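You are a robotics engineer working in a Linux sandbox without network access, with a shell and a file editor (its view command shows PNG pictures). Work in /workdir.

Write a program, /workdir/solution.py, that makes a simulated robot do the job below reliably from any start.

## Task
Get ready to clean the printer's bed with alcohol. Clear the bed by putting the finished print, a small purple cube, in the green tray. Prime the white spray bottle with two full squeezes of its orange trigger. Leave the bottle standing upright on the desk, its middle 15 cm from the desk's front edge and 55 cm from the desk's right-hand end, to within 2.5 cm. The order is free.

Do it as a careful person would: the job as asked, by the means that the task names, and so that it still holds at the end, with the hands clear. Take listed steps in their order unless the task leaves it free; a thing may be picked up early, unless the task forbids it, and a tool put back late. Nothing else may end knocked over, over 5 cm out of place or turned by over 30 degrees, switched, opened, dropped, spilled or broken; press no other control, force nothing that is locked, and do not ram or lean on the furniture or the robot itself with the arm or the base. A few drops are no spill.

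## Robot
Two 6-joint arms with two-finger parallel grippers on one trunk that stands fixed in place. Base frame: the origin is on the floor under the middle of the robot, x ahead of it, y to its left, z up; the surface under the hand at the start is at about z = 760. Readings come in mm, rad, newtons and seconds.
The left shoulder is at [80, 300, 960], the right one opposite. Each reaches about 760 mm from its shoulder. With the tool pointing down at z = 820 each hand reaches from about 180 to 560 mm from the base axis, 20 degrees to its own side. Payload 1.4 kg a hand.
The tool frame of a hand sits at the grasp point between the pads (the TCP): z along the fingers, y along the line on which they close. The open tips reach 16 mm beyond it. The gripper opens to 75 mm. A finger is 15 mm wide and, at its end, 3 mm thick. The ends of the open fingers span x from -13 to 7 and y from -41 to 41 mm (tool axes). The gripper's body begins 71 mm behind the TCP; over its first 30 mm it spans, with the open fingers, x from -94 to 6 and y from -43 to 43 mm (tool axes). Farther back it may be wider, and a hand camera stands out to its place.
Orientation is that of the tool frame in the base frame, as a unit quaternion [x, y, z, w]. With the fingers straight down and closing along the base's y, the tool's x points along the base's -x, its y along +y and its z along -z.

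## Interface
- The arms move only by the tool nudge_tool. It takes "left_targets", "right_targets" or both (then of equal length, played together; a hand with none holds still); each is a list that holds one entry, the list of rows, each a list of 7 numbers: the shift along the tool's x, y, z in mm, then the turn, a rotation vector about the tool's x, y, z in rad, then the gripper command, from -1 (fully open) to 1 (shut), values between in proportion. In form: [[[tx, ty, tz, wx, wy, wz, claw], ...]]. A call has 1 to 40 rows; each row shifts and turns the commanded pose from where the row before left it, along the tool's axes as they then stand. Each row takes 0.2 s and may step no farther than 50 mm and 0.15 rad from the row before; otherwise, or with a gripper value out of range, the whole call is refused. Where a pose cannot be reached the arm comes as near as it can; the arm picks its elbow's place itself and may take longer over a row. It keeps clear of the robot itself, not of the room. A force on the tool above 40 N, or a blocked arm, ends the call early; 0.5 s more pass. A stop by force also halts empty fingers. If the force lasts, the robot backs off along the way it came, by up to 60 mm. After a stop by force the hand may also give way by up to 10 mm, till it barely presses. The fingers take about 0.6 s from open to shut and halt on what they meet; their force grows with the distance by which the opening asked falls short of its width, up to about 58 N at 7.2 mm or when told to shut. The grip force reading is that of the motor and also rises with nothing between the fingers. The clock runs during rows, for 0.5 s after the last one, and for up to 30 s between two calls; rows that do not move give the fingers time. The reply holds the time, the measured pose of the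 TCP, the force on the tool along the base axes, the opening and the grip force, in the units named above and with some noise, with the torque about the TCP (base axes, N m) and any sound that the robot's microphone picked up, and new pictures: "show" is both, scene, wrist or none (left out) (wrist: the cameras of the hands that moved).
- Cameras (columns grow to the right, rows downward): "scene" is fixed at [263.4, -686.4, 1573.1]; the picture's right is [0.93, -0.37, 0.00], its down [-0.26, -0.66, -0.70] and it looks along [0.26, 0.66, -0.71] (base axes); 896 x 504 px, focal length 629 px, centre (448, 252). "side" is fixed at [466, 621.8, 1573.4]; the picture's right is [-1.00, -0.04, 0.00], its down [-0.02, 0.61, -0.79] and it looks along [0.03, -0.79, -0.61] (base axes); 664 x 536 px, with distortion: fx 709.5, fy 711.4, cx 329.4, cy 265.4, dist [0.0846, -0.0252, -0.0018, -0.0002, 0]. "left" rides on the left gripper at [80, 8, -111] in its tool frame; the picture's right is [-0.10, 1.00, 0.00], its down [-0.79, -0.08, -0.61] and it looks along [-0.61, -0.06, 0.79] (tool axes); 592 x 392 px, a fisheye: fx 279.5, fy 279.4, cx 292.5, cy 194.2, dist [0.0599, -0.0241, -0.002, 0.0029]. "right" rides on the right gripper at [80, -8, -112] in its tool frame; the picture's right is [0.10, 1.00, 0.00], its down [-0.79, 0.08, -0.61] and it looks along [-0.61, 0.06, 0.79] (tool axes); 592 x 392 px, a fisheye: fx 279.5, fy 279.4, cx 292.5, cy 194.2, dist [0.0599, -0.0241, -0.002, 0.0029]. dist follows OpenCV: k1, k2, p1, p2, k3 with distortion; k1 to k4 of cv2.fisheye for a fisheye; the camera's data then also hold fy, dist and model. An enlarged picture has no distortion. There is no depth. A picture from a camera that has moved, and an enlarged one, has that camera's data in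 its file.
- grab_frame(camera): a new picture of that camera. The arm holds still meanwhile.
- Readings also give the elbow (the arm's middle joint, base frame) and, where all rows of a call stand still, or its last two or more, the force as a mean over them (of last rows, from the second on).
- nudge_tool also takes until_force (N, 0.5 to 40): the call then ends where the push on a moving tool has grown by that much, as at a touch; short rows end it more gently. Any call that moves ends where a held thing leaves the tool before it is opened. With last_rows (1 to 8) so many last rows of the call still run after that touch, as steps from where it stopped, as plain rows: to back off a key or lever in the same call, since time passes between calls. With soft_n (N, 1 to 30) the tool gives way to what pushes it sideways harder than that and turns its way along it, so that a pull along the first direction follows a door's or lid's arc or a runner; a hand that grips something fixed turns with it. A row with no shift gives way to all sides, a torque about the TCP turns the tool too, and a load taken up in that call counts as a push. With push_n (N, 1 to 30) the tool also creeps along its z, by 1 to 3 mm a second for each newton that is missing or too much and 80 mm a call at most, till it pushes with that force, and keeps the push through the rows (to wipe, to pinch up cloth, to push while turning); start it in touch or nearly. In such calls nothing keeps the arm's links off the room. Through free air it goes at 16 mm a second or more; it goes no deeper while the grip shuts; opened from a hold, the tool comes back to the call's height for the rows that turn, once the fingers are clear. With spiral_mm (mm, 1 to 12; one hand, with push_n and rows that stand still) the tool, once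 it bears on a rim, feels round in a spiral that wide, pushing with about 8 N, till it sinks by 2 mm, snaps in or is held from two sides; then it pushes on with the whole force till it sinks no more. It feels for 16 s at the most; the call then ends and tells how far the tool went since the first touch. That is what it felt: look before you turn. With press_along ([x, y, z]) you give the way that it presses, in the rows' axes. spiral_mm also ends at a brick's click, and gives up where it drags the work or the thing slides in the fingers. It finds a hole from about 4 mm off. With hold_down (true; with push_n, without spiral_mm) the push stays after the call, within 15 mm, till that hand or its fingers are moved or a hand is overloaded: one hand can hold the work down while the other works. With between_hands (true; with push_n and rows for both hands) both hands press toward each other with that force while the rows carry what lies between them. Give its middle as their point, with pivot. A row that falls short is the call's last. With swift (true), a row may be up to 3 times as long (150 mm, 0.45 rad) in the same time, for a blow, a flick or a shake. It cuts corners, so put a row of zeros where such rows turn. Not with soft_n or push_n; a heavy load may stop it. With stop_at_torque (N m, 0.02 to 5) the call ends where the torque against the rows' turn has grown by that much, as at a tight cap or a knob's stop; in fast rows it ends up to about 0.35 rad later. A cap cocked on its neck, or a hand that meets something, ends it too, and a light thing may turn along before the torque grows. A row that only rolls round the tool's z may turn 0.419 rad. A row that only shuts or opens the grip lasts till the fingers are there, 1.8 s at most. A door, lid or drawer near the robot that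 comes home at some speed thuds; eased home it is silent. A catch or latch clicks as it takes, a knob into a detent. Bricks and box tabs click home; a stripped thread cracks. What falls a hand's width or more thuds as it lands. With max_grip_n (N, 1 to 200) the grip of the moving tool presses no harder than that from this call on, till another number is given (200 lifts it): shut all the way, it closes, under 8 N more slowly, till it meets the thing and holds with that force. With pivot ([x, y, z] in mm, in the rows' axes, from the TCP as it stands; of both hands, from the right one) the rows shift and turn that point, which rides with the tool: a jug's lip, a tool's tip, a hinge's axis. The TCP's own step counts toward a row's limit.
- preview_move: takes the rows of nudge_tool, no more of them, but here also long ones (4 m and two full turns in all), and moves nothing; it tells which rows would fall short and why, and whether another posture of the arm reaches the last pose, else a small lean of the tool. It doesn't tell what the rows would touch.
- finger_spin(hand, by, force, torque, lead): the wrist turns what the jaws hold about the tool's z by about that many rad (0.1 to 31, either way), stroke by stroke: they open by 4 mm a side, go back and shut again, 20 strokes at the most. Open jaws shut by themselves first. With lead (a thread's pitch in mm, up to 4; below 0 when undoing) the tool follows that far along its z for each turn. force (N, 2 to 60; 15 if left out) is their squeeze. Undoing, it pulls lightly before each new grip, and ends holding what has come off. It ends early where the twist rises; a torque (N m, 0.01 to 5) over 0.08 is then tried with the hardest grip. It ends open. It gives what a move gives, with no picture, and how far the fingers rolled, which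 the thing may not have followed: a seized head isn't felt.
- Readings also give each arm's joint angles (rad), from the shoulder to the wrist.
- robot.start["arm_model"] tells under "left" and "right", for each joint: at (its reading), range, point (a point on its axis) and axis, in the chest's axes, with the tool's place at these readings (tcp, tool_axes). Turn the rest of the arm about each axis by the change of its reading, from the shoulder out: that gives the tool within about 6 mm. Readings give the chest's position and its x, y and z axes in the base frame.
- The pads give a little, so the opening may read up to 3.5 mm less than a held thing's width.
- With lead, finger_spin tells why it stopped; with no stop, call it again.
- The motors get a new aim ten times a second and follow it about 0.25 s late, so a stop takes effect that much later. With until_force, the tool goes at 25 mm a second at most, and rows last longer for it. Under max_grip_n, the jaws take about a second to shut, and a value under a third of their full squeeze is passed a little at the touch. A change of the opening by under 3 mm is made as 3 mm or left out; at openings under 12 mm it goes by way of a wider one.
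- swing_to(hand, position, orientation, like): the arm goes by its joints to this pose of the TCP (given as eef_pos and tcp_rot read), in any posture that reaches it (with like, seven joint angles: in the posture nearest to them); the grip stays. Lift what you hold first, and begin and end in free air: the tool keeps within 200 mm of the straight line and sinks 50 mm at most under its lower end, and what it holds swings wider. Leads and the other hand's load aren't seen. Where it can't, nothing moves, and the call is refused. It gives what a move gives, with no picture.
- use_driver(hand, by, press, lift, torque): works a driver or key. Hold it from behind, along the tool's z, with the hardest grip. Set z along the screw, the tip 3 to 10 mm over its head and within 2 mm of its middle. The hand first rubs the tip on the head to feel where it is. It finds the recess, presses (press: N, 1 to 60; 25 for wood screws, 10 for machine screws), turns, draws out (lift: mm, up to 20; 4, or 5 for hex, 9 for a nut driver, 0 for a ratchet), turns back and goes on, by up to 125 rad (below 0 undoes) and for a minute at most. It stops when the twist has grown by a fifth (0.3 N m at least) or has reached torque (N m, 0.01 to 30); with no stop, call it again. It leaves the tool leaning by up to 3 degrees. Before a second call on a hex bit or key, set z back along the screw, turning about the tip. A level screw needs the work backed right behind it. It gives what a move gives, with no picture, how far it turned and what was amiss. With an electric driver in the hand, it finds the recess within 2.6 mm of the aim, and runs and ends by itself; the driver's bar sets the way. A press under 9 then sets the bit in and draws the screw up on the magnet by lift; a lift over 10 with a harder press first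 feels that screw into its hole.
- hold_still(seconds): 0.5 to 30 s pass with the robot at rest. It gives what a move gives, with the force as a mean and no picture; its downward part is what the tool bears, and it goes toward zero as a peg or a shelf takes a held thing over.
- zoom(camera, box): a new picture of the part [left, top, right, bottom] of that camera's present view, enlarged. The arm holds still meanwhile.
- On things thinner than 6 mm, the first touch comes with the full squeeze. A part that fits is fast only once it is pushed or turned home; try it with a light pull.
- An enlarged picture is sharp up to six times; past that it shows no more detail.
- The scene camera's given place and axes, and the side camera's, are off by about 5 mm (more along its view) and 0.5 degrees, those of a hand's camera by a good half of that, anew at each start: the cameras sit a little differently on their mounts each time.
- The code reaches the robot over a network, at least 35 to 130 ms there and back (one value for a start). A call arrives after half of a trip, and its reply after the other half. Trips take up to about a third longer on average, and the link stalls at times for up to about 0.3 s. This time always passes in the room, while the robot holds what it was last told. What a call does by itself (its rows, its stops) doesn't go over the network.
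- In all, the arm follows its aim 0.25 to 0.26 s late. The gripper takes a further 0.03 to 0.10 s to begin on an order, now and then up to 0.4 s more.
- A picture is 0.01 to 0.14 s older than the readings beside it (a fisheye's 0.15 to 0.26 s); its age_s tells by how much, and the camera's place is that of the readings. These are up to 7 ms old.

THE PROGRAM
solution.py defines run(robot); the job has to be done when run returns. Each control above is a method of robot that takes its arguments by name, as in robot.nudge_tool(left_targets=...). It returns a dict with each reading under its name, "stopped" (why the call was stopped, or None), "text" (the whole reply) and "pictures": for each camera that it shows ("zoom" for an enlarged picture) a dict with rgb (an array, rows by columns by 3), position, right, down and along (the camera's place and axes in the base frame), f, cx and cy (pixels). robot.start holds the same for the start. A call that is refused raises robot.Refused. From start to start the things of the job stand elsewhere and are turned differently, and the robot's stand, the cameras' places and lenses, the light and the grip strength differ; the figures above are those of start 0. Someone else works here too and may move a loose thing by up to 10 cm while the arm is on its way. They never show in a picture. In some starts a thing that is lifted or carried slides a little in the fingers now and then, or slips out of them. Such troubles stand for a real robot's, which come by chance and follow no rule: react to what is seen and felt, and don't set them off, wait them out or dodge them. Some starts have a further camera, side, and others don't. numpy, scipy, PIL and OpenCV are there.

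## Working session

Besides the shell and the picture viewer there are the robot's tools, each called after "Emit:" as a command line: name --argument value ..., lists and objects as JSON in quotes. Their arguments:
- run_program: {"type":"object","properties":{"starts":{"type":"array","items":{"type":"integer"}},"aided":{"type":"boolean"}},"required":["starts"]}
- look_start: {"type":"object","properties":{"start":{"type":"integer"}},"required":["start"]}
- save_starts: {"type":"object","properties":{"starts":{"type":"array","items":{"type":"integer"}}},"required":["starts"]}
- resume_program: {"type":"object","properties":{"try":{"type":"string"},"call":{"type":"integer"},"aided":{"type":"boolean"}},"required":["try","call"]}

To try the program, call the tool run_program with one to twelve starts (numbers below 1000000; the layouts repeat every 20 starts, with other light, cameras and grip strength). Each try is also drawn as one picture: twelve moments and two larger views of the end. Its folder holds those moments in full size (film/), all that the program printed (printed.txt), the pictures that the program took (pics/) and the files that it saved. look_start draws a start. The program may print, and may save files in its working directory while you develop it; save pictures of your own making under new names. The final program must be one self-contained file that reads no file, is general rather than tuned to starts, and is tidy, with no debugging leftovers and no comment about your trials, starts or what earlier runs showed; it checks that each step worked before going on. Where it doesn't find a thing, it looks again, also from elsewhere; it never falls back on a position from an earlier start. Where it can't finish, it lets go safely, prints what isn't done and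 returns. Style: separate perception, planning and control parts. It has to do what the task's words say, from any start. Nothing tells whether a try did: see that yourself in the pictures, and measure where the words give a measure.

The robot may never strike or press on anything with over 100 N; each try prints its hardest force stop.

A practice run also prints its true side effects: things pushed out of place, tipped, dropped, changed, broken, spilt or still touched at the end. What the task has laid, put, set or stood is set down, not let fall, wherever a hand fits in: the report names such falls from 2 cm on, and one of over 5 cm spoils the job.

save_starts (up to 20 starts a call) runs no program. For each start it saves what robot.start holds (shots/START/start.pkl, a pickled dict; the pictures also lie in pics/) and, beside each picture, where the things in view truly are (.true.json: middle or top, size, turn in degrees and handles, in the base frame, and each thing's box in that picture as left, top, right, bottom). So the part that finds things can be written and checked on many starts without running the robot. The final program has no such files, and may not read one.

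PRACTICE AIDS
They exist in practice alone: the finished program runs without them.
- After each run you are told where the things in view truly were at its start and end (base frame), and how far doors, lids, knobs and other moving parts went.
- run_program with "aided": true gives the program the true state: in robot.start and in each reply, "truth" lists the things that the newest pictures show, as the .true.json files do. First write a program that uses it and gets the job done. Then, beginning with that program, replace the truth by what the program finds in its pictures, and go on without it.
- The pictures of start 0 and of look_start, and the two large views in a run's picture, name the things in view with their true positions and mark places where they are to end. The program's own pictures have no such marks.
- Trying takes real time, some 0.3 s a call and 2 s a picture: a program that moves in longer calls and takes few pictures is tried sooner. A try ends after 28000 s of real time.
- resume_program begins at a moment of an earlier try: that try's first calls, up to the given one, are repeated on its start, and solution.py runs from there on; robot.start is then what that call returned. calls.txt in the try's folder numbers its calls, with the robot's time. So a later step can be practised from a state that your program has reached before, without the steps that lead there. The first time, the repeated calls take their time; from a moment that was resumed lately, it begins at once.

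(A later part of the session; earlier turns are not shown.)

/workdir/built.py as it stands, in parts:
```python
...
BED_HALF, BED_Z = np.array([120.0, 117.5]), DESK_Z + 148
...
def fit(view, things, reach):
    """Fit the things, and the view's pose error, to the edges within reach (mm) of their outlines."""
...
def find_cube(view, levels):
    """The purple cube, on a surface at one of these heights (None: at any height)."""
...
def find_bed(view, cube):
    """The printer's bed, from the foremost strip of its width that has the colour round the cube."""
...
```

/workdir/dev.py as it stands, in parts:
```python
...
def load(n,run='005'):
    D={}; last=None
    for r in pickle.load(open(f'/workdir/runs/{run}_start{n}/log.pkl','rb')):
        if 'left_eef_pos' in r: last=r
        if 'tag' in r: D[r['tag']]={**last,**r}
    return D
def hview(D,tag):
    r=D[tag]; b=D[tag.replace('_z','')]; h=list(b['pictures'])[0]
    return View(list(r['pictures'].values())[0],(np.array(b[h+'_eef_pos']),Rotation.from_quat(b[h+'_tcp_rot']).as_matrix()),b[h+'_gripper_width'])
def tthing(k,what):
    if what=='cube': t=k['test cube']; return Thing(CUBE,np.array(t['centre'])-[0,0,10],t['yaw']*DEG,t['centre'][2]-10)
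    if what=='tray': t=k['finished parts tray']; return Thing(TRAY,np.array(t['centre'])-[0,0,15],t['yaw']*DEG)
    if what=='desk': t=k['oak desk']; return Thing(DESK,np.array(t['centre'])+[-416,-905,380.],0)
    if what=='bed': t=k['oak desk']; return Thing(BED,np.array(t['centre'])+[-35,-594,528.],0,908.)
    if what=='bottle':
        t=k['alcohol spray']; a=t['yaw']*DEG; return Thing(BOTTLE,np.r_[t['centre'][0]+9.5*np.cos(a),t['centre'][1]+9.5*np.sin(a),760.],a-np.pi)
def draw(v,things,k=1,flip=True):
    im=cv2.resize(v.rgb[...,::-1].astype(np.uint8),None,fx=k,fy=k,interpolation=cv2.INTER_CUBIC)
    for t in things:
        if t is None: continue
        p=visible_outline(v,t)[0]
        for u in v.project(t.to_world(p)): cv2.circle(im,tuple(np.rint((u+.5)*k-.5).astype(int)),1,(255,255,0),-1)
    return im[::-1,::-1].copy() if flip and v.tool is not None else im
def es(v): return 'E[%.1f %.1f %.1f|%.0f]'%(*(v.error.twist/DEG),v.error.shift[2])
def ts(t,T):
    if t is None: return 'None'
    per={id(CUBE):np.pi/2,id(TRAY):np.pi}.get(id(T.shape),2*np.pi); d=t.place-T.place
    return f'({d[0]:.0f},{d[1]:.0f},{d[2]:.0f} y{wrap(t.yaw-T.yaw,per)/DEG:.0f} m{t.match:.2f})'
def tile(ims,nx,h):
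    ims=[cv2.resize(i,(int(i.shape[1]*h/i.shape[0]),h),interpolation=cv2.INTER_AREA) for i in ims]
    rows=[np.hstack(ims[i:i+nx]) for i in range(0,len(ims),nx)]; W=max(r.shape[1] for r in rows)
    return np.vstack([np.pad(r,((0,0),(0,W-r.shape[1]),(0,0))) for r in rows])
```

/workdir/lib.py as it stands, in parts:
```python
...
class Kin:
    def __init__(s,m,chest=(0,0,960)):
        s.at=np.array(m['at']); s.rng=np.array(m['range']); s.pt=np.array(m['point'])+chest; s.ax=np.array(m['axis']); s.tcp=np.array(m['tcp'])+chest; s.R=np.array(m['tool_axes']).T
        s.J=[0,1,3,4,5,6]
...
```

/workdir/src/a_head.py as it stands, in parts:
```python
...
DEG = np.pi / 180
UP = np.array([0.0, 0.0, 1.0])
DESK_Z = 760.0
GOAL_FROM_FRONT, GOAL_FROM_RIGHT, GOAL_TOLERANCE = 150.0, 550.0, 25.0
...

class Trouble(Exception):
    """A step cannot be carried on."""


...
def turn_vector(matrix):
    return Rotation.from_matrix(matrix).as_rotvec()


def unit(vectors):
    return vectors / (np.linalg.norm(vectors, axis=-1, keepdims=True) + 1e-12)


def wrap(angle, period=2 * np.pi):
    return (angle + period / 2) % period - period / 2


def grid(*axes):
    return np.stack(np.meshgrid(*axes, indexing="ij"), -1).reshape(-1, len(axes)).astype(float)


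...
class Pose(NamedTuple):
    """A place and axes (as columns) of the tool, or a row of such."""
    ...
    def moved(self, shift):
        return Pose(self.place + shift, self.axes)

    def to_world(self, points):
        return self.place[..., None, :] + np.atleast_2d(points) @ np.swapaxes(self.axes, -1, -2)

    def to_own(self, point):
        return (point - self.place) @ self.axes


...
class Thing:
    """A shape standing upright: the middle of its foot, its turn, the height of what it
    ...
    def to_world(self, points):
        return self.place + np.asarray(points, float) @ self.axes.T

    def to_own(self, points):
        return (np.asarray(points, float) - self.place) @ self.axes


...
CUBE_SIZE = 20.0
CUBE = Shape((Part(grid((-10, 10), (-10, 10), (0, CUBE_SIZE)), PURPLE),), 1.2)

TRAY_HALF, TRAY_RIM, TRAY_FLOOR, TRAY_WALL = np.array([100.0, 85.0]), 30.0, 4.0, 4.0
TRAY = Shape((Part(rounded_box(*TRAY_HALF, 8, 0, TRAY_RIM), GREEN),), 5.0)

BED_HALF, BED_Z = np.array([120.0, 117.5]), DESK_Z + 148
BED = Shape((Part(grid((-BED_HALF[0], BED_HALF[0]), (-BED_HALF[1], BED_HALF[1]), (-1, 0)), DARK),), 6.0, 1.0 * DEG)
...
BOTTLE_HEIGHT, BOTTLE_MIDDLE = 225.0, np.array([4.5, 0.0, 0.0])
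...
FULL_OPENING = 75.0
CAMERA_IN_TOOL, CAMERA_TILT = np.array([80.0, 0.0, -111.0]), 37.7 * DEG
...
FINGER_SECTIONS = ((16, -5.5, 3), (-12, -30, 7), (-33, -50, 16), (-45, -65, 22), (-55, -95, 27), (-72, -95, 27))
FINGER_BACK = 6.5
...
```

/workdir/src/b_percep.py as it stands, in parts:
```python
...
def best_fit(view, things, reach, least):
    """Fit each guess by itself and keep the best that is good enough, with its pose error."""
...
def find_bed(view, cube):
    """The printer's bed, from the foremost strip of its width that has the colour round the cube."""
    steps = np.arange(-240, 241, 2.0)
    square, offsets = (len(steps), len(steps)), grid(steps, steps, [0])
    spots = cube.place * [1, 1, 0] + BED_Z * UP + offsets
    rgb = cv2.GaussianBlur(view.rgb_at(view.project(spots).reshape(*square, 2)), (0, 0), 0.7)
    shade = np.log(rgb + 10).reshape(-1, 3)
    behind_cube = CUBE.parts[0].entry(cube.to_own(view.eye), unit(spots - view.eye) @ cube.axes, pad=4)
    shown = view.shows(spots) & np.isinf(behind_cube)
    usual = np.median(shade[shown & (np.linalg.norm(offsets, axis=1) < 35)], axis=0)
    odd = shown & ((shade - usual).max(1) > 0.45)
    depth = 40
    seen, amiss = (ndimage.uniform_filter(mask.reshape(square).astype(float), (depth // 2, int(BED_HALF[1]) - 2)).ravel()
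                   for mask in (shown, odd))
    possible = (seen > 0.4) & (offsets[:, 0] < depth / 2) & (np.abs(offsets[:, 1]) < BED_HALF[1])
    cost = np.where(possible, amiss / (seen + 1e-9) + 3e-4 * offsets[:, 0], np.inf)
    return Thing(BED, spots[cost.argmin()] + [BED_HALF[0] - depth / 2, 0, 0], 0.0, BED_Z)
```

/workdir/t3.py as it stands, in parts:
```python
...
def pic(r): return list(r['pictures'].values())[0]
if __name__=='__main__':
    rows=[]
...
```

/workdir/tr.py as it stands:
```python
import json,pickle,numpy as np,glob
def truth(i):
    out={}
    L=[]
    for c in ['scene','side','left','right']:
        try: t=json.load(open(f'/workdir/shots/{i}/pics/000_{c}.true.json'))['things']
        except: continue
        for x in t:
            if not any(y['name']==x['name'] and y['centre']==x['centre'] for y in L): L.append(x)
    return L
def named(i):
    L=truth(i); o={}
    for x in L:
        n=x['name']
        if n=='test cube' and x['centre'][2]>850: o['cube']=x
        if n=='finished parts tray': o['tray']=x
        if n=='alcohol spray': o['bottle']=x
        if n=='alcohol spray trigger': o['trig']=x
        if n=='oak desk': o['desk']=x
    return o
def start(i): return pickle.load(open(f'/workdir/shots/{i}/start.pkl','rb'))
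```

View /workdir/pics/a.png

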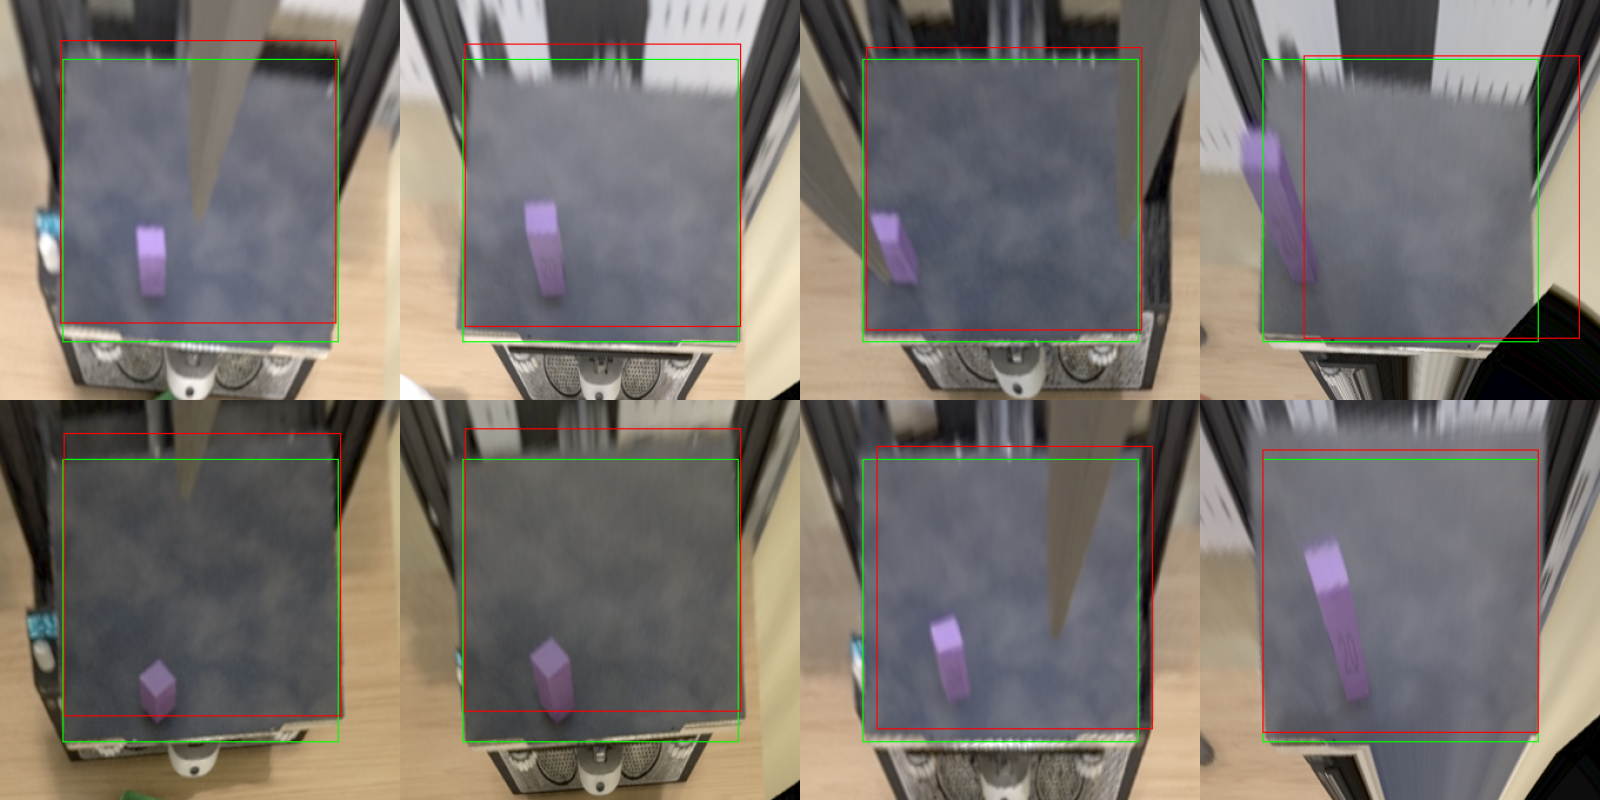

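```bash
cd /workdir; cat > t8.py <<'E'
from dev import *
ims=[]
for n in [21,23,27,29,31,35]:
    D=load(n)
    for tag in ['bed','cube0']:
        v=hview(D,tag); c=find_cube(v,[BED_Z]); b=find_bed(v,c); K=D[tag]['known']; b=replace(b,place=b.place-[12,0,0])
        print(n,tag,ts(c,tthing(K,'cube')),ts(b,tthing(K,'bed')),es(v),end=' -> ')
        c,b=fit(v,[c,b],12)
        print(ts(c,tthing(K,'cube')),ts(b,tthing(K,'bed')),es(v)); ims.append(draw(v,[b,c]))
cv2.imwrite('pics/a.png',tile(ims,4,300))
E
python t8.py
```

```text
21 bed (5,3,0 y-6 m1.00) (9,5,0 y0 m0.00) E[-0.1 1.7 0.0|-2] -> (-8,-3,-0 y-2 m1.00) (-2,-2,0 y0 m0.49) E[-2.7 4.2 -0.0|0]
21 cube0 (8,1,0 y-3 m0.92) (8,-1,0 y0 m0.00) E[-2.2 3.0 -0.1|-5] -> (5,1,-0 y0 m0.92) (6,0,0 y-0 m0.71) E[-2.9 1.4 1.1|-9]
23 bed (2,3,0 y1 m1.00) (-1,0,0 y0 m0.00) E[0.1 2.1 0.6|-2] -> (-10,2,-0 y-2 m1.00) (-3,3,0 y-0 m0.60) E[0.2 5.3 0.9|5]
23 cube0 (1,5,0 y-1 m1.00) (-8,-30,0 y0 m0.00) E[-0.0 2.8 0.1|-9] -> (1,2,-0 y-1 m0.99) (-1,-26,0 y0 m0.47) E[-1.1 2.2 -1.0|-10]
27 bed (4,2,-0 y5 m1.00) (14,-0,0 y0 m0.00) E[-0.3 -2.2 0.2|6] -> (3,3,-0 y2 m1.00) (6,3,0 y0 m0.42) E[1.1 -2.6 -1.5|5]
27 cube0 (5,1,-0 y4 m1.00) (19,-1,0 y0 m0.00) E[0.7 -1.8 0.3|8] -> (3,-1,-0 y-0 m1.00) (5,-2,0 y0 m0.68) E[1.6 -1.2 -2.7|7]
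29 bed (-6,-3,0 y-2 m0.80) (-8,-4,0 y0 m0.00) E[0.1 1.4 -0.1|-2] -> (-17,-3,-0 y6 m0.85) (-11,-0,0 y-0 m0.57) E[-0.8 1.8 0.5|-7]
29 cube0 (2,-1,0 y-2 m0.95) (2,-2,0 y0 m0.00) E[-0.4 0.5 -0.1|-4] -> (2,-0,0 y-1 m0.95) (4,-1,-0 y-0 m0.65) E[-0.7 0.3 0.6|-4]
31 bed (6,-7,-0 y-3 m1.00) (11,-7,0 y0 m0.00) E[0.4 -3.0 0.3|7] -> (2,-12,-0 y-5 m1.00) (3,-11,0 y0 m0.32) E[-0.4 -1.9 -1.2|8]
31 cube0 (4,-5,-0 y-2 m1.00) (15,-7,0 y0 m0.00) E[-1.1 -2.2 0.2|9] -> (-0,-5,-0 y-1 m1.00) (2,-7,0 y-0 m0.59) E[-1.2 0.3 0.7|12]
35 bed (-1,-2,-0 y-0 m1.00) (-2,-14,0 y0 m0.00) E[0.9 -5.3 -0.1|6] -> (-18,-1,-0 y-2 m1.00) (-12,-4,0 y-0 m0.61) E[1.9 -3.8 0.3|4]
35 cube0 (10,-0,-0 y1 m1.00) (5,-0,0 y0 m0.00) E[0.7 -5.8 0.7|18] -> (9,-1,-0 y0 m1.00) (9,-1,0 y0 m0.62) E[0.5 -4.7 0.1|20]
```

```bash
cd /workdir; python - <<'E'
b=open('src/b_percep.py').read()
b=b.replace('''    return Thing(BED, spots[cost.argmin()] + [BED_HALF[0] - depth / 2, 0, 0], 0.0, BED_Z)
''','''    return Thing(BED, spots[cost.argmin()] + [BED_HALF[0] - depth / 2 - BED_LIP, 0, 0], 0.0, BED_Z)


def track(view, thing, reach):
    """The thing near its last known place, or None if it is no longer there."""
    return best_fit(view, [thing], reach, 0.7)


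''')
open('src/b_percep.py','w').write(b)
a=open('src/a_head.py').read()
a=a.replace("BED_HALF, BED_Z = np.array([120.0, 117.5]), DESK_Z + 148","BED_HALF, BED_LIP, BED_Z = np.array([120.0, 117.5]), 12.0, DESK_Z + 148")
a=a.replace('''TRAY_HALF, TRAY_RIM, TRAY_FLOOR, TRAY_WALL = np.array([100.0, 85.0]), 30.0, 4.0, 4.0
''','''TRAY_HALF, TRAY_RIM, TRAY_FLOOR, TRAY_WALL = np.array([100.0, 85.0]), 30.0, 4.0, 4.0
TRAY_PARTS_TOP = 40.0
''')
a=a.replace('''class Trouble(Exception):
    """A step cannot be carried on."""
''','''class Setback(Exception):
    """A step did not go as planned and has to be begun anew."""
''')
a=a.rstrip('\n')+'''


def hand_spheres(opening):
    """Spheres that cover the hand, as middle and radius in the tool's frame: the fingers' and the rest."""
    depths, edges, thicknesses = np.array(FINGER_SECTIONS[::-1], float).T
    fingers = []
    for z in np.arange(14, -60, -9):
        edge, thick = np.interp(z, depths, edges), np.interp(z, depths, thicknesses)
        for x, side in grid(np.linspace(edge + thick / 2, FINGER_BACK - thick / 2, 3), (-1, 1)):
            fingers.append((x, side * (opening + thick) / 2, z, 0.6 * thick))
    body = grid((-80, -45, -11), (-31, 0, 31), [-85], [20])
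    wrist = np.vstack([grid([-44], [0], (-125, -165, -205), [32]), [-108, 0, -170, 42]])
    camera = np.vstack([grid((15, 35, 55), [0], [-116], [12]), grid([84], (-8, 8), [-121], [18])])
    return np.array(fingers), np.vstack([body, wrist, camera])


'''
open('src/a_head.py','w').write(a)
E
cat > src/c_plan.py <<'E'
# =============================================================================
# Planning: reach, clearance, paths, vantage points and grasps
# =============================================================================

def tool_pose(point, at, yaw, pitch):
    """The poses that put a point of the tool at a place, pointing along yaw and dipping by pitch."""
    angles = np.stack(np.broadcast_arrays(yaw, pitch - np.pi / 2), -1)
    axes = Rotation.from_euler("ZY", angles).as_matrix() * [-1, 1, -1]
    return Pose(at - axes @ point, axes)


def between(start, end, shares):
    swing = turn_vector(start.axes.T @ end.axes)
    shares = np.asarray(shares, float)[:, None]
    return Pose(start.place + shares * (end.place - start.place),
                start.axes @ Rotation.from_rotvec(shares * swing).as_matrix())


def distance(start, end):
    """How far apart two poses are: the shift, or the turn's sweep at the wrist if that is more."""
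    return max(np.linalg.norm(end.place - start.place), 200 * np.linalg.norm(turn_vector(start.axes.T @ end.axes)))


class Reach:
    """What an arm can reach, from the robot's own model of its joints."""

    def __init__(self, model, chest):
        self.base, shoulder, _, elbow, bend, swivel, roll = np.array(model["point"]) + chest
        tool = Pose(np.array(model["tcp"]) + chest, np.array(model["tool_axes"]).T)
        wrist = roll + tool.axes[:, 2] * ((swivel - roll) @ tool.axes[:, 2])
        self.wrist = tool.to_own(wrist)
        self.shoulder = np.array([np.linalg.norm((shoulder - self.base)[:2]), (shoulder - self.base)[2]])
        self.links = np.linalg.norm(np.diff([shoulder, elbow, bend, wrist], axis=0), axis=1)
        joints = [1, 3, 4, 5, 6]
        self.limits = np.array(model["range"])[joints] + (self._solve(tool)[0] - np.array(model["at"])[joints])[:, None]

    def _solve(self, pose):
        """The angles from shoulder to roll that give these poses, and the length of arm to spare."""
        upper, fore, hand = self.links
        wrist = pose.to_world(self.wrist)[..., 0, :] - self.base
        out = unit(wrist * [1, 1, 0])
        side, along = np.cross(UP, out), pose.axes[..., 2]
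        aslant = (along * side).sum(-1)
        pointing = unit(along - aslant[..., None] * side)
        span = wrist - hand * pointing - self.shoulder[0] * out - self.shoulder[1] * UP
        length = np.linalg.norm(span, axis=-1)

        def dip(vector):
            return np.arctan2(-vector[..., 2], (vector * out).sum(-1))

        def corner(a, b, opposite):
            return np.arccos(np.clip((a ** 2 + b ** 2 - opposite ** 2) / (2 * a * b), -1, 1))

        shoulder, elbow = dip(span) - corner(upper, length, fore), np.pi - corner(upper, fore, length)
        roll = np.arccos(np.clip((pose.axes[..., 0] * np.cross(side, pointing)).sum(-1), -1, 1))
        angles = [shoulder, elbow, wrap(dip(pointing) - shoulder - elbow), np.arcsin(aslant), roll]
        return np.stack(angles, -1), upper + fore - length

    def margin(self, pose):
        """How far within reach the poses are, in mm; a joint's play counts by its sweep at the hand."""
        angles, spare = self._solve(pose)
        play = np.minimum(angles - self.limits[:, 0], self.limits[:, 1] - angles).min(-1)
        return np.minimum(spare, 150 * play)

    def bearing(self, point):
        return float(np.arctan2(*(point - self.base)[1::-1]))


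def box_distance(points, low, high):
    beyond = np.maximum(np.array(low) - points, points - np.array(high))
    return np.linalg.norm(np.maximum(beyond, 0), axis=-1) + np.minimum(beyond.max(-1), 0)


@dataclass
class World:
    """What is known of the workplace so far."""
    desk: Thing | None = None
    bed: Thing | None = None
    tray: Thing | None = None
    tray_room: np.ndarray | None = None
    bottle: Thing | None = None
    cube: Thing | None = None

    @property
    def goal(self):
        return self.desk.to_world([GOAL_FROM_FRONT, GOAL_FROM_RIGHT, 0])

    def tray_distance(self, points):
        """Distance to the tray's walls and to what lies in it."""
        own = self.tray.to_own(points)
        outside = box_distance(own[..., :2], -TRAY_HALF, TRAY_HALF)
        walls = np.maximum(np.abs(outside + TRAY_WALL / 2) - TRAY_WALL / 2, own[..., 2] - TRAY_RIM)
        room = np.maximum(outside, 0)
        if self.tray_room is not None:
            cells = np.rint(np.clip(own[..., :2], -TRAY_HALF, TRAY_HALF) + TRAY_HALF).astype(int)
            room = np.hypot(room, self.tray_room[cells[..., 0], cells[..., 1]])
        return np.minimum(walls, np.maximum(room, own[..., 2] - TRAY_PARTS_TOP))

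    def distance(self, points):
        """Distance from points to the nearest known obstacle."""
        found = [points[..., 2] - DESK_Z]
        if self.desk:
            found = [box_distance(self.desk.to_own(points), (0, 0, -DESK_Z), (900, 1900, 0))]
        for thing, boxes in (self.bed, PRINTER_BOXES), (self.bottle, BOTTLE_BOXES):
            if thing:
                found += [box_distance(thing.to_own(points), *box) for box in boxes]
        if self.tray:
            found.append(self.tray_distance(points))
        return np.min(found, axis=0)

    def clearance(self, pose, opening, floor=None):
        """The hand's distance from all obstacles at these poses; its fingers may come down to a floor."""
        fingers, rest = hand_spheres(opening)
        fingers = np.vstack([fingers, [*CUBE_IN_TOOL, 0.7 * CUBE_SIZE]])
        middles = pose.to_world(fingers[:, :3])
        if floor is not None:
            middles[..., 2] = np.maximum(middles[..., 2], floor + fingers[:, 3] + AMPLE_CLEARANCE)
        middles = np.concatenate([middles, pose.to_world(rest[:, :3])], -2)
        return (self.distance(middles) - np.r_[fingers[:, 3], rest[:, 3]]).min(-1)


PRINTER_BOXES = (((-122, -118, -55), (120, 118, 0)), ((-45, -150, -150), (300, 160, -35)), ((60, -260, 0), (300, 220, 500)))
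BOTTLE_BOXES = (((-45, -27, 0), (39, 27, 110)), ((-40, -17, 0), (59, 17, BOTTLE_HEIGHT)))
AMPLE_CLEARANCE, AMPLE_MARGIN = 18.0, 22.0
CUBE_IN_TOOL, CUBE_HOVER, RELEASE_OPENING = np.array([3.0, 0.0, 9.5]), 50.0, 32.0


def shortfall(values, ample):
    """A cost that is nil for ample values, one at half of that, and steep below."""
    return (2 * np.maximum(ample - values, 0) / ample) ** 3


def plan_path(world, arm, end):
    """Way points from the arm's pose to the end: straight, or by the best single detour."""
    start = arm.pose

    def cost(points):
        total = 0.0
        for a, b in zip([start] + points, points):
            poses = between(a, b, np.linspace(0, 1, 3 + int(distance(a, b) / 15)))
            risk = shortfall(world.clearance(poses, arm.opening), 35.0) + shortfall(arm.margin(poses), 10.0)
            total += distance(a, b) * (1 + 5 * risk.mean())
        return total

    paths = [[end]]
    if cost([end]) > 1.05 * distance(start, end):
        stops = between(start, end, (0, 0.5, 1))
        paths += [[Pose(place + shift, axes), end] for place in stops.place for axes in stops.axes
                  for shift in grid((0, -70, -140), [0], (-60, 0, 60, 130))]
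    return min(paths, key=cost)


def plan_vantage(world, arm, target, span, slope):
    """A pose whose camera sees the target beside the fingertips, from about that range and slope."""
    ranges, slopes, swerves = grid(span * np.array([0.8, 1, 1.25, 1.6]), np.arange(10, 80, 5) * DEG, (0, -0.3, 0.3)).T
    yaws = arm.reach.bearing(target) + swerves
    rays = np.c_[np.cos(slopes) * np.cos(yaws), np.cos(slopes) * np.sin(yaws), -np.sin(slopes)]
    poses = tool_pose(CAMERA_IN_TOOL, target - ranges[:, None] * rays, yaws, slopes + CAMERA_TILT - 17 * DEG)
    cost = (3 * np.abs(np.log(ranges / span)) + 3 * np.abs(slopes - slope) + 2 * np.abs(swerves)
            + shortfall(arm.margin(poses), AMPLE_MARGIN) + shortfall(world.clearance(poses, arm.opening), 60.0))
    return Pose(poses.place[cost.argmin()], poses.axes[cost.argmin()])


class Grasp(NamedTuple):
    """A point of the tool, the point of a thing that it is to meet, and the tool's yaw and pitch."""
    in_tool: np.ndarray
    in_thing: np.ndarray
    yaw: float
    pitch: float

    def pose(self, thing):
        return tool_pose(self.in_tool, thing.to_world(self.in_thing), self.yaw, self.pitch)


def descent_cost(world, arm, poses, opening, floor):
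    """The cost of coming straight down to these poses from above."""
    stages = [poses.moved(height * UP) for height in np.linspace(0, CUBE_HOVER, 4)]
    clearance = np.min([world.clearance(stage, opening, floor) for stage in stages], axis=0)
    margin = np.minimum(arm.margin(stages[0]), arm.margin(stages[-1]))
    return shortfall(clearance, AMPLE_CLEARANCE) + shortfall(margin, AMPLE_MARGIN)


def plan_cube_grasp(world, arm, cube):
    """A grasp across two faces of the cube, as steep as the reach allows."""
    middle = CUBE_SIZE / 2 * UP
    swerves, pitches = grid(np.arange(-60, 61, 4) * DEG, np.arange(10, 91, 2.5) * DEG).T
    yaws = arm.reach.bearing(cube.place) + swerves
    poses = tool_pose(CUBE_IN_TOOL, cube.to_world(middle), yaws, pitches)
    cost = (descent_cost(world, arm, poses, FULL_OPENING, cube.level) + 1.5 * np.abs(pitches - 60 * DEG)
            + (wrap(yaws - cube.yaw, np.pi / 2) / (25 * DEG)) ** 2 + 0.3 * np.abs(swerves))
    if cost.min() > 12:
        raise Setback("no grasp reaches the cube")
    return Grasp(CUBE_IN_TOOL, middle, yaws[cost.argmin()], pitches[cost.argmin()])


def plan_cube_drop(world, arm, held):
    """Where and how to set the cube down on the tray's free floor, tilted as little as can be."""
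    spots = grid(*(np.arange(22 - half, half - 21, 6) for half in TRAY_HALF), [TRAY_FLOOR + CUBE_SIZE / 2])
    room = world.tray_distance(world.tray.to_world(spots))
    spots, room = spots[room > 0.4 * room.max()], room[room > 0.4 * room.max()]
    best = (np.inf, None)
    for swerve, pitch in grid(np.arange(-45, 46, 15) * DEG, np.arange(40, 91, 7) * DEG):
        yaw = arm.reach.bearing(world.tray.place) + swerve
        poses = tool_pose(CUBE_IN_TOOL, world.tray.to_world(spots), yaw, pitch)
        cost = (descent_cost(world, arm, poses, RELEASE_OPENING, DESK_Z + TRAY_FLOOR) - room / 30
                + ((pitch - held.pitch) / (30 * DEG)) ** 2 + 0.3 * abs(swerve))
        if cost.min() < best[0]:
            best = (cost.min(), Grasp(CUBE_IN_TOOL, spots[cost.argmin()], yaw, pitch))
    return best[1]


NECK_IN_TOOL, NECK_GRIP_Z = np.array([-17.0, 0.0, 2.0]), 169.0
BOTTLE_STAND_OFFS = (85.0, 45.0, 0.0)


def backed_off(pose, length):
    """The pose drawn back level, against the way that the fingers point."""
    return pose.moved(-length * unit(pose.axes[..., 2] * [1, 1, 0]))


def plan_neck_grasp(world, arm, offset, places):
    """A grasp from the side, closing along the nozzle and centred so far ahead of the bottle's axis,
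    that serves with the bottle at each of these places."""
    point = np.array([offset, 0.0, NECK_GRIP_Z])
    sides, swerves, pitches = grid((-90 * DEG, 90 * DEG), np.arange(-12, 13, 4) * DEG, np.arange(0, 31, 2) * DEG).T
    yaws = world.bottle.yaw + sides + swerves
    cost = 2 * np.abs(pitches - 4 * DEG) + 4 * np.abs(swerves)
    for place in places:
        poses = tool_pose(NECK_IN_TOOL, replace(world.bottle, place=place).to_world(point), yaws, pitches)
        for stage in poses, backed_off(poses, BOTTLE_STAND_OFFS[1]):
            cost += shortfall(arm.margin(stage), 12.0)
            cost += shortfall(replace(world, bottle=None).clearance(stage, FULL_OPENING), AMPLE_CLEARANCE)
    if cost.min() > 20:
        raise Setback("no grasp reaches the bottle")
    return Grasp(NECK_IN_TOOL, point, yaws[cost.argmin()], pitches[cost.argmin()])


def carry_height(world, end):
    """How high to lift the bottle on its way: just off the desk, or over the tray."""
    feet = np.linspace(world.bottle.place, end, 20) + 10 * UP
    over_tray = world.tray and replace(world, tray_room=None).tray_distance(feet).min() < 50
    return 20.0 + (TRAY_PARTS_TOP if over_tray else 0.0)


E
cat > t11.py <<'E'
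from dev import *
import tr,time,lib
class A:
    def __init__(s,st,side): s.reach=Reach(st['arm_model'][side],st['chest position']); s.opening=75
    def margin(s,p): return s.reach.margin(p)
st=tr.start(0); rng=np.random.default_rng(0)
for side in('left','right'):
    K=lib.Kin(st['arm_model'][side]); r=Reach(st['arm_model'][side],st['chest position']); print(r.links,r.limits.round(2),r.wrist)
    for k in range(3):
        q=K.at+rng.normal(0,.3,7); q[2]=0; p,R=K.fk(q); a,_=r._solve(Pose(p,R)); print((a-r.limits[:,0]+K.rng[[1,3,4,5,6],0]).round(3),q[[1,3,4,5,6]].round(3))
for i in range(20):
    st=tr.start(i); n=tr.named(i); K={'test cube':n['cube'],'finished parts tray':n['tray'],'oak desk':n['desk'],'alcohol spray':n['bottle']}
    w=World(**{k:tthing(K,k) for k in('desk','bed','tray','bottle','cube')})
    own=grid(*(np.arange(-h,h+1) for h in TRAY_HALF),[4]); P=w.tray.to_world(own); m=np.zeros(len(own),bool)
    for t in tr.truth(i):
        if t['name'] in('printed gear','printed bracket','test cube') and t['centre'][1]<0 and t['centre'][2]<850:
            o=Thing(CUBE,np.array(t['centre']),t['yaw']*DEG).to_own(P)[:,:2]; h=np.array(t['size'][:2])/2+3
            m|=(np.linalg.norm(o,axis=1)<h[0]) if 'gear' in t['name'] else (np.abs(o)<h).all(1)
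    w.tray_room=ndimage.distance_transform_edt(~m.reshape(201,171))
    R,L=A(st,'right'),A(st,'left'); t0=time.time()
    g=plan_cube_grasp(w,R,w.cube); d=plan_cube_drop(w,R,g); gp=g.pose(w.cube); dp=d.pose(w.tray)
    b=plan_neck_grasp(w,L,0,[w.bottle.place,w.goal]); bp=b.pose(w.bottle)
    print(i,'grasp y%.0f p%.0f mis%.0f m%.0f c%.0f'%(g.yaw/DEG,g.pitch/DEG,wrap(g.yaw-w.cube.yaw,np.pi/2)/DEG,R.margin(gp.moved(50*UP)),w.clearance(gp,75,908)),
      '| drop',d.in_thing[:2],'y%.0f p%.0f m%.0f c%.0f room%.0f'%(d.yaw/DEG,d.pitch/DEG,R.margin(dp),min(w.clearance(dp.moved(h*UP),32,764) for h in(0,25,50)),w.tray_distance(w.tray.to_world(d.in_thing))),
      '| bottle y%.0f p%.0f'%(wrap(b.yaw)/DEG,b.pitch/DEG),[round(L.margin(backed_off(bp,s))) for s in BOTTLE_STAND_OFFS],carry_height(w,w.goal),'%.1fs'%(time.time()-t0))
E
python t11.py
```

```text
[263.94624453 252.23944973  73.94234311] [[-3.11  0.49]
 [-0.21  2.81]
 [-1.3   1.78]
 [-1.54  1.54]
 [-2.05  2.07]] [-4.39715128e+01 -6.36355312e-04 -1.66306938e+02]
[0.425 1.659 0.885 1.685 0.381] [0.425 1.659 0.884 1.685 0.387]
[0.254 1.44  1.058 0.879 0.064] [ 0.254  1.441  1.057  0.879 -0.07 ]
[0.245 1.532 1.169 1.889 0.036] [ 0.245  1.533  1.169  1.889 -0.043]
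[264.03759202 252.17503842  74.01879239] [[-3.11  0.49]
 [-0.21  2.81]
 [-1.3   1.78]
 [-1.55  1.53]
 [-2.05  2.07]] [-4.40932171e+01  5.15707730e-03 -1.66354617e+02]
[0.268 1.899 1.071 1.799 0.273] [ 0.268  1.899  1.071  1.352 -0.281]
[0.534 1.565 0.995 1.413 0.052] [0.534 1.566 0.995 1.738 0.06 ]
[0.271 1.864 1.491 1.953 0.442] [0.271 1.864 1.491 1.198 0.45 ]
0 grasp y7 p42 mis1 m27 c18 | drop [ 60. -21.] y14 p54 m127 c10 room31 | bottle y0 p4 [79, 93, 104] 20.0 1.9s
1 grasp y8 p38 mis2 m27 c18 | drop [ 60. -57.] y24 p40 m137 c-2 room24 | bottle y0 p4 [85, 98, 98] 20.0 1.9s
2 grasp y34 p38 mis-3 m22 c18 | drop [60. -9.] y3 p61 m106 c8 room31 | bottle y0 p4 [29, 42, 57] 20.0 2.0s
3 grasp y-0 p25 mis1 m22 c18 | drop [24.  3.] y25 p47 m170 c3 room28 | bottle y0 p10 [-8, 10, 34] 20.0 2.1s
4 grasp y13 p28 mis-1 m24 c18 | drop [ 60. -21.] y-23 p54 m167 c10 room31 | bottle y0 p4 [25, 36, 51] 20.0 2.4s
5 grasp y-21 p30 mis6 m20 c18 | drop [18.  9.] y19 p54 m156 c4 room29 | bottle y0 p4 [9, 16, 26] 20.0 2.2s
6 grasp y47 p30 mis-3 m23 c18 | drop [ 60. -21.] y45 p54 m152 c10 room31 | bottle y0 p4 [6, 17, 30] 20.0 2.0s
7 grasp y33 p50 mis-3 m24 c18 | drop [24.  9.] y-18 p47 m157 c3 room24 | bottle y0 p4 [30, 36, 46] 20.0 2.0s
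8 grasp y25 p32 mis-1 m25 c18 | drop [ 66. -15.] y22 p54 m143 c9 room30 | bottle y0 p4 [64, 75, 89] 20.0 2.3s
9 grasp y34 p30 mis-1 m19 c18 | drop [ 60. -21.] y-48 p47 m78 c7 room31 | bottle y0 p4 [50, 63, 78] 20.0 2.3s
10 grasp y19 p45 mis-2 m18 c18 | drop [ 60. -21.] y45 p54 m154 c10 room32 | bottle y0 p4 [23, 25, 32] 20.0 2.1s
11 grasp y25 p48 mis-3 m28 c18 | drop [ 60. -21.] y25 p68 m135 c11 room31 | bottle y0 p4 [18, 27, 39] 20.0 2.4s
12 grasp y16 p40 mis-1 m26 c18 | drop [ 60. -21.] y-46 p61 m98 c9 room32 | bottle y0 p4 [54, 66, 81] 20.0 2.4s
13 grasp y27 p40 mis-3 m22 c18 | drop [ 60. -21.] y44 p54 m127 c10 room31 | bottle y0 p4 [54, 67, 82] 20.0 2.5s
14 grasp y-20 p18 mis9 m21 c18 | drop [ 60. -21.] y-17 p47 m90 c6 room31 | bottle y0 p4 [32, 44, 58] 20.0 2.6s
15 grasp y16 p25 mis-0 m25 c18 | drop [ 60. -15.] y54 p54 m48 c7 room33 | bottle y0 p4 [30, 42, 56] 20.0 2.8s
16 grasp y3 p45 mis6 m22 c18 | drop [ 60. -27.] y32 p54 m104 c10 room30 | bottle y0 p4 [35, 48, 63] 20.0 2.2s
17 grasp y8 p40 mis5 m19 c18 | drop [ 60. -21.] y44 p68 m82 c11 room30 | bottle y0 p4 [68, 79, 94] 20.0 2.3s
18 grasp y25 p25 mis-11 m19 c18 | drop [ 60. -27.] y4 p54 m143 c10 room30 | bottle y0 p4 [24, 30, 39] 20.0 2.3s
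19 grasp y28 p50 mis-0 m20 c18 | drop [ 60. -15.] y30 p54 m170 c8 room33 | bottle y0 p4 [53, 66, 81] 20.0 2.3s
```

```bash
cd /workdir; cat > t12.py <<'E'
from dev import *
import tr,time,lib
class A:
    def __init__(s,st,side): s.reach=Reach(st['arm_model'][side],st['chest position']); s.opening=75
    def margin(s,p): return s.reach.margin(p)
def world(i):
    n=tr.named(i); K={'test cube':n['cube'],'finished parts tray':n['tray'],'oak desk':n['desk'],'alcohol spray':n['bottle']}
    w=World(**{k:tthing(K,k) for k in('desk','bed','tray','bottle','cube')})
    own=grid(*(np.arange(-h,h+1) for h in TRAY_HALF),[4]); P=w.tray.to_world(own); m=np.zeros(len(own),bool); parts=[]
    for t in tr.truth(i):
        if t['name'] in('printed gear','printed bracket','test cube') and t['centre'][1]<0 and t['centre'][2]<850:
            o=Thing(CUBE,np.array(t['centre']),t['yaw']*DEG).to_own(P)[:,:2]; h=np.array(t['size'][:2])/2+3; parts.append(t)
            m|=(np.linalg.norm(o,axis=1)<h[0]) if 'gear' in t['name'] else (np.abs(o)<h).all(1)
    w.tray_room=ndimage.distance_transform_edt(~m.reshape(201,171)); return w,parts
if __name__=='__main__':
  ims=[]
  for i in (1,3,5,7,14,15):
    st=tr.start(i); w,parts=world(i); R=A(st,'right')
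    g=plan_cube_grasp(w,R,w.cube); d=plan_cube_drop(w,R,g); dp=d.pose(w.tray)
    im=np.full((450,450,3),255,np.uint8); c0=w.tray.place
    px=lambda p:(int(225-(p[1]-c0[1])),int(200-(p[0]-c0[0])))
    def poly(T,h,col): cv2.polylines(im,[np.array([px(q) for q in T.to_world(np.array([[1,1,0],[1,-1,0],[-1,-1,0],[-1,1,0]])*[*h,0])])],True,col)
    poly(w.tray,TRAY_HALF,(0,150,0)); poly(w.bed,BED_HALF,(0,0,0))
    for t in parts:
        if 'gear' in t['name']: cv2.circle(im,px(t['centre']),int(t['size'][0]/2),(0,200,200))
        else: poly(Thing(CUBE,np.array(t['centre']),t['yaw']*DEG),np.array(t['size'][:2])/2,(0,100,255))
    S=np.vstack(hand_spheres(32)); P=dp.to_world(S[:,:3]); Q=P.copy(); Q[:54,2]=np.maximum(Q[:54,2],764+18+S[:54,3]); D=w.distance(Q)-S[:,3]
    for p,r,dd in zip(P,S[:,3],D): cv2.circle(im,px(p),int(r),(0,0,255) if dd<8 else (255,150,150))
    cv2.putText(im,'%d p%.0f c%.0f'%(i,d.pitch/DEG,D.min()),(5,20),0,.6,(0,0,0)); ims.append(im)
  cv2.imwrite('pics/a.png',tile(ims,3,450))
E
python t12.py
```

```text
(no output)
```

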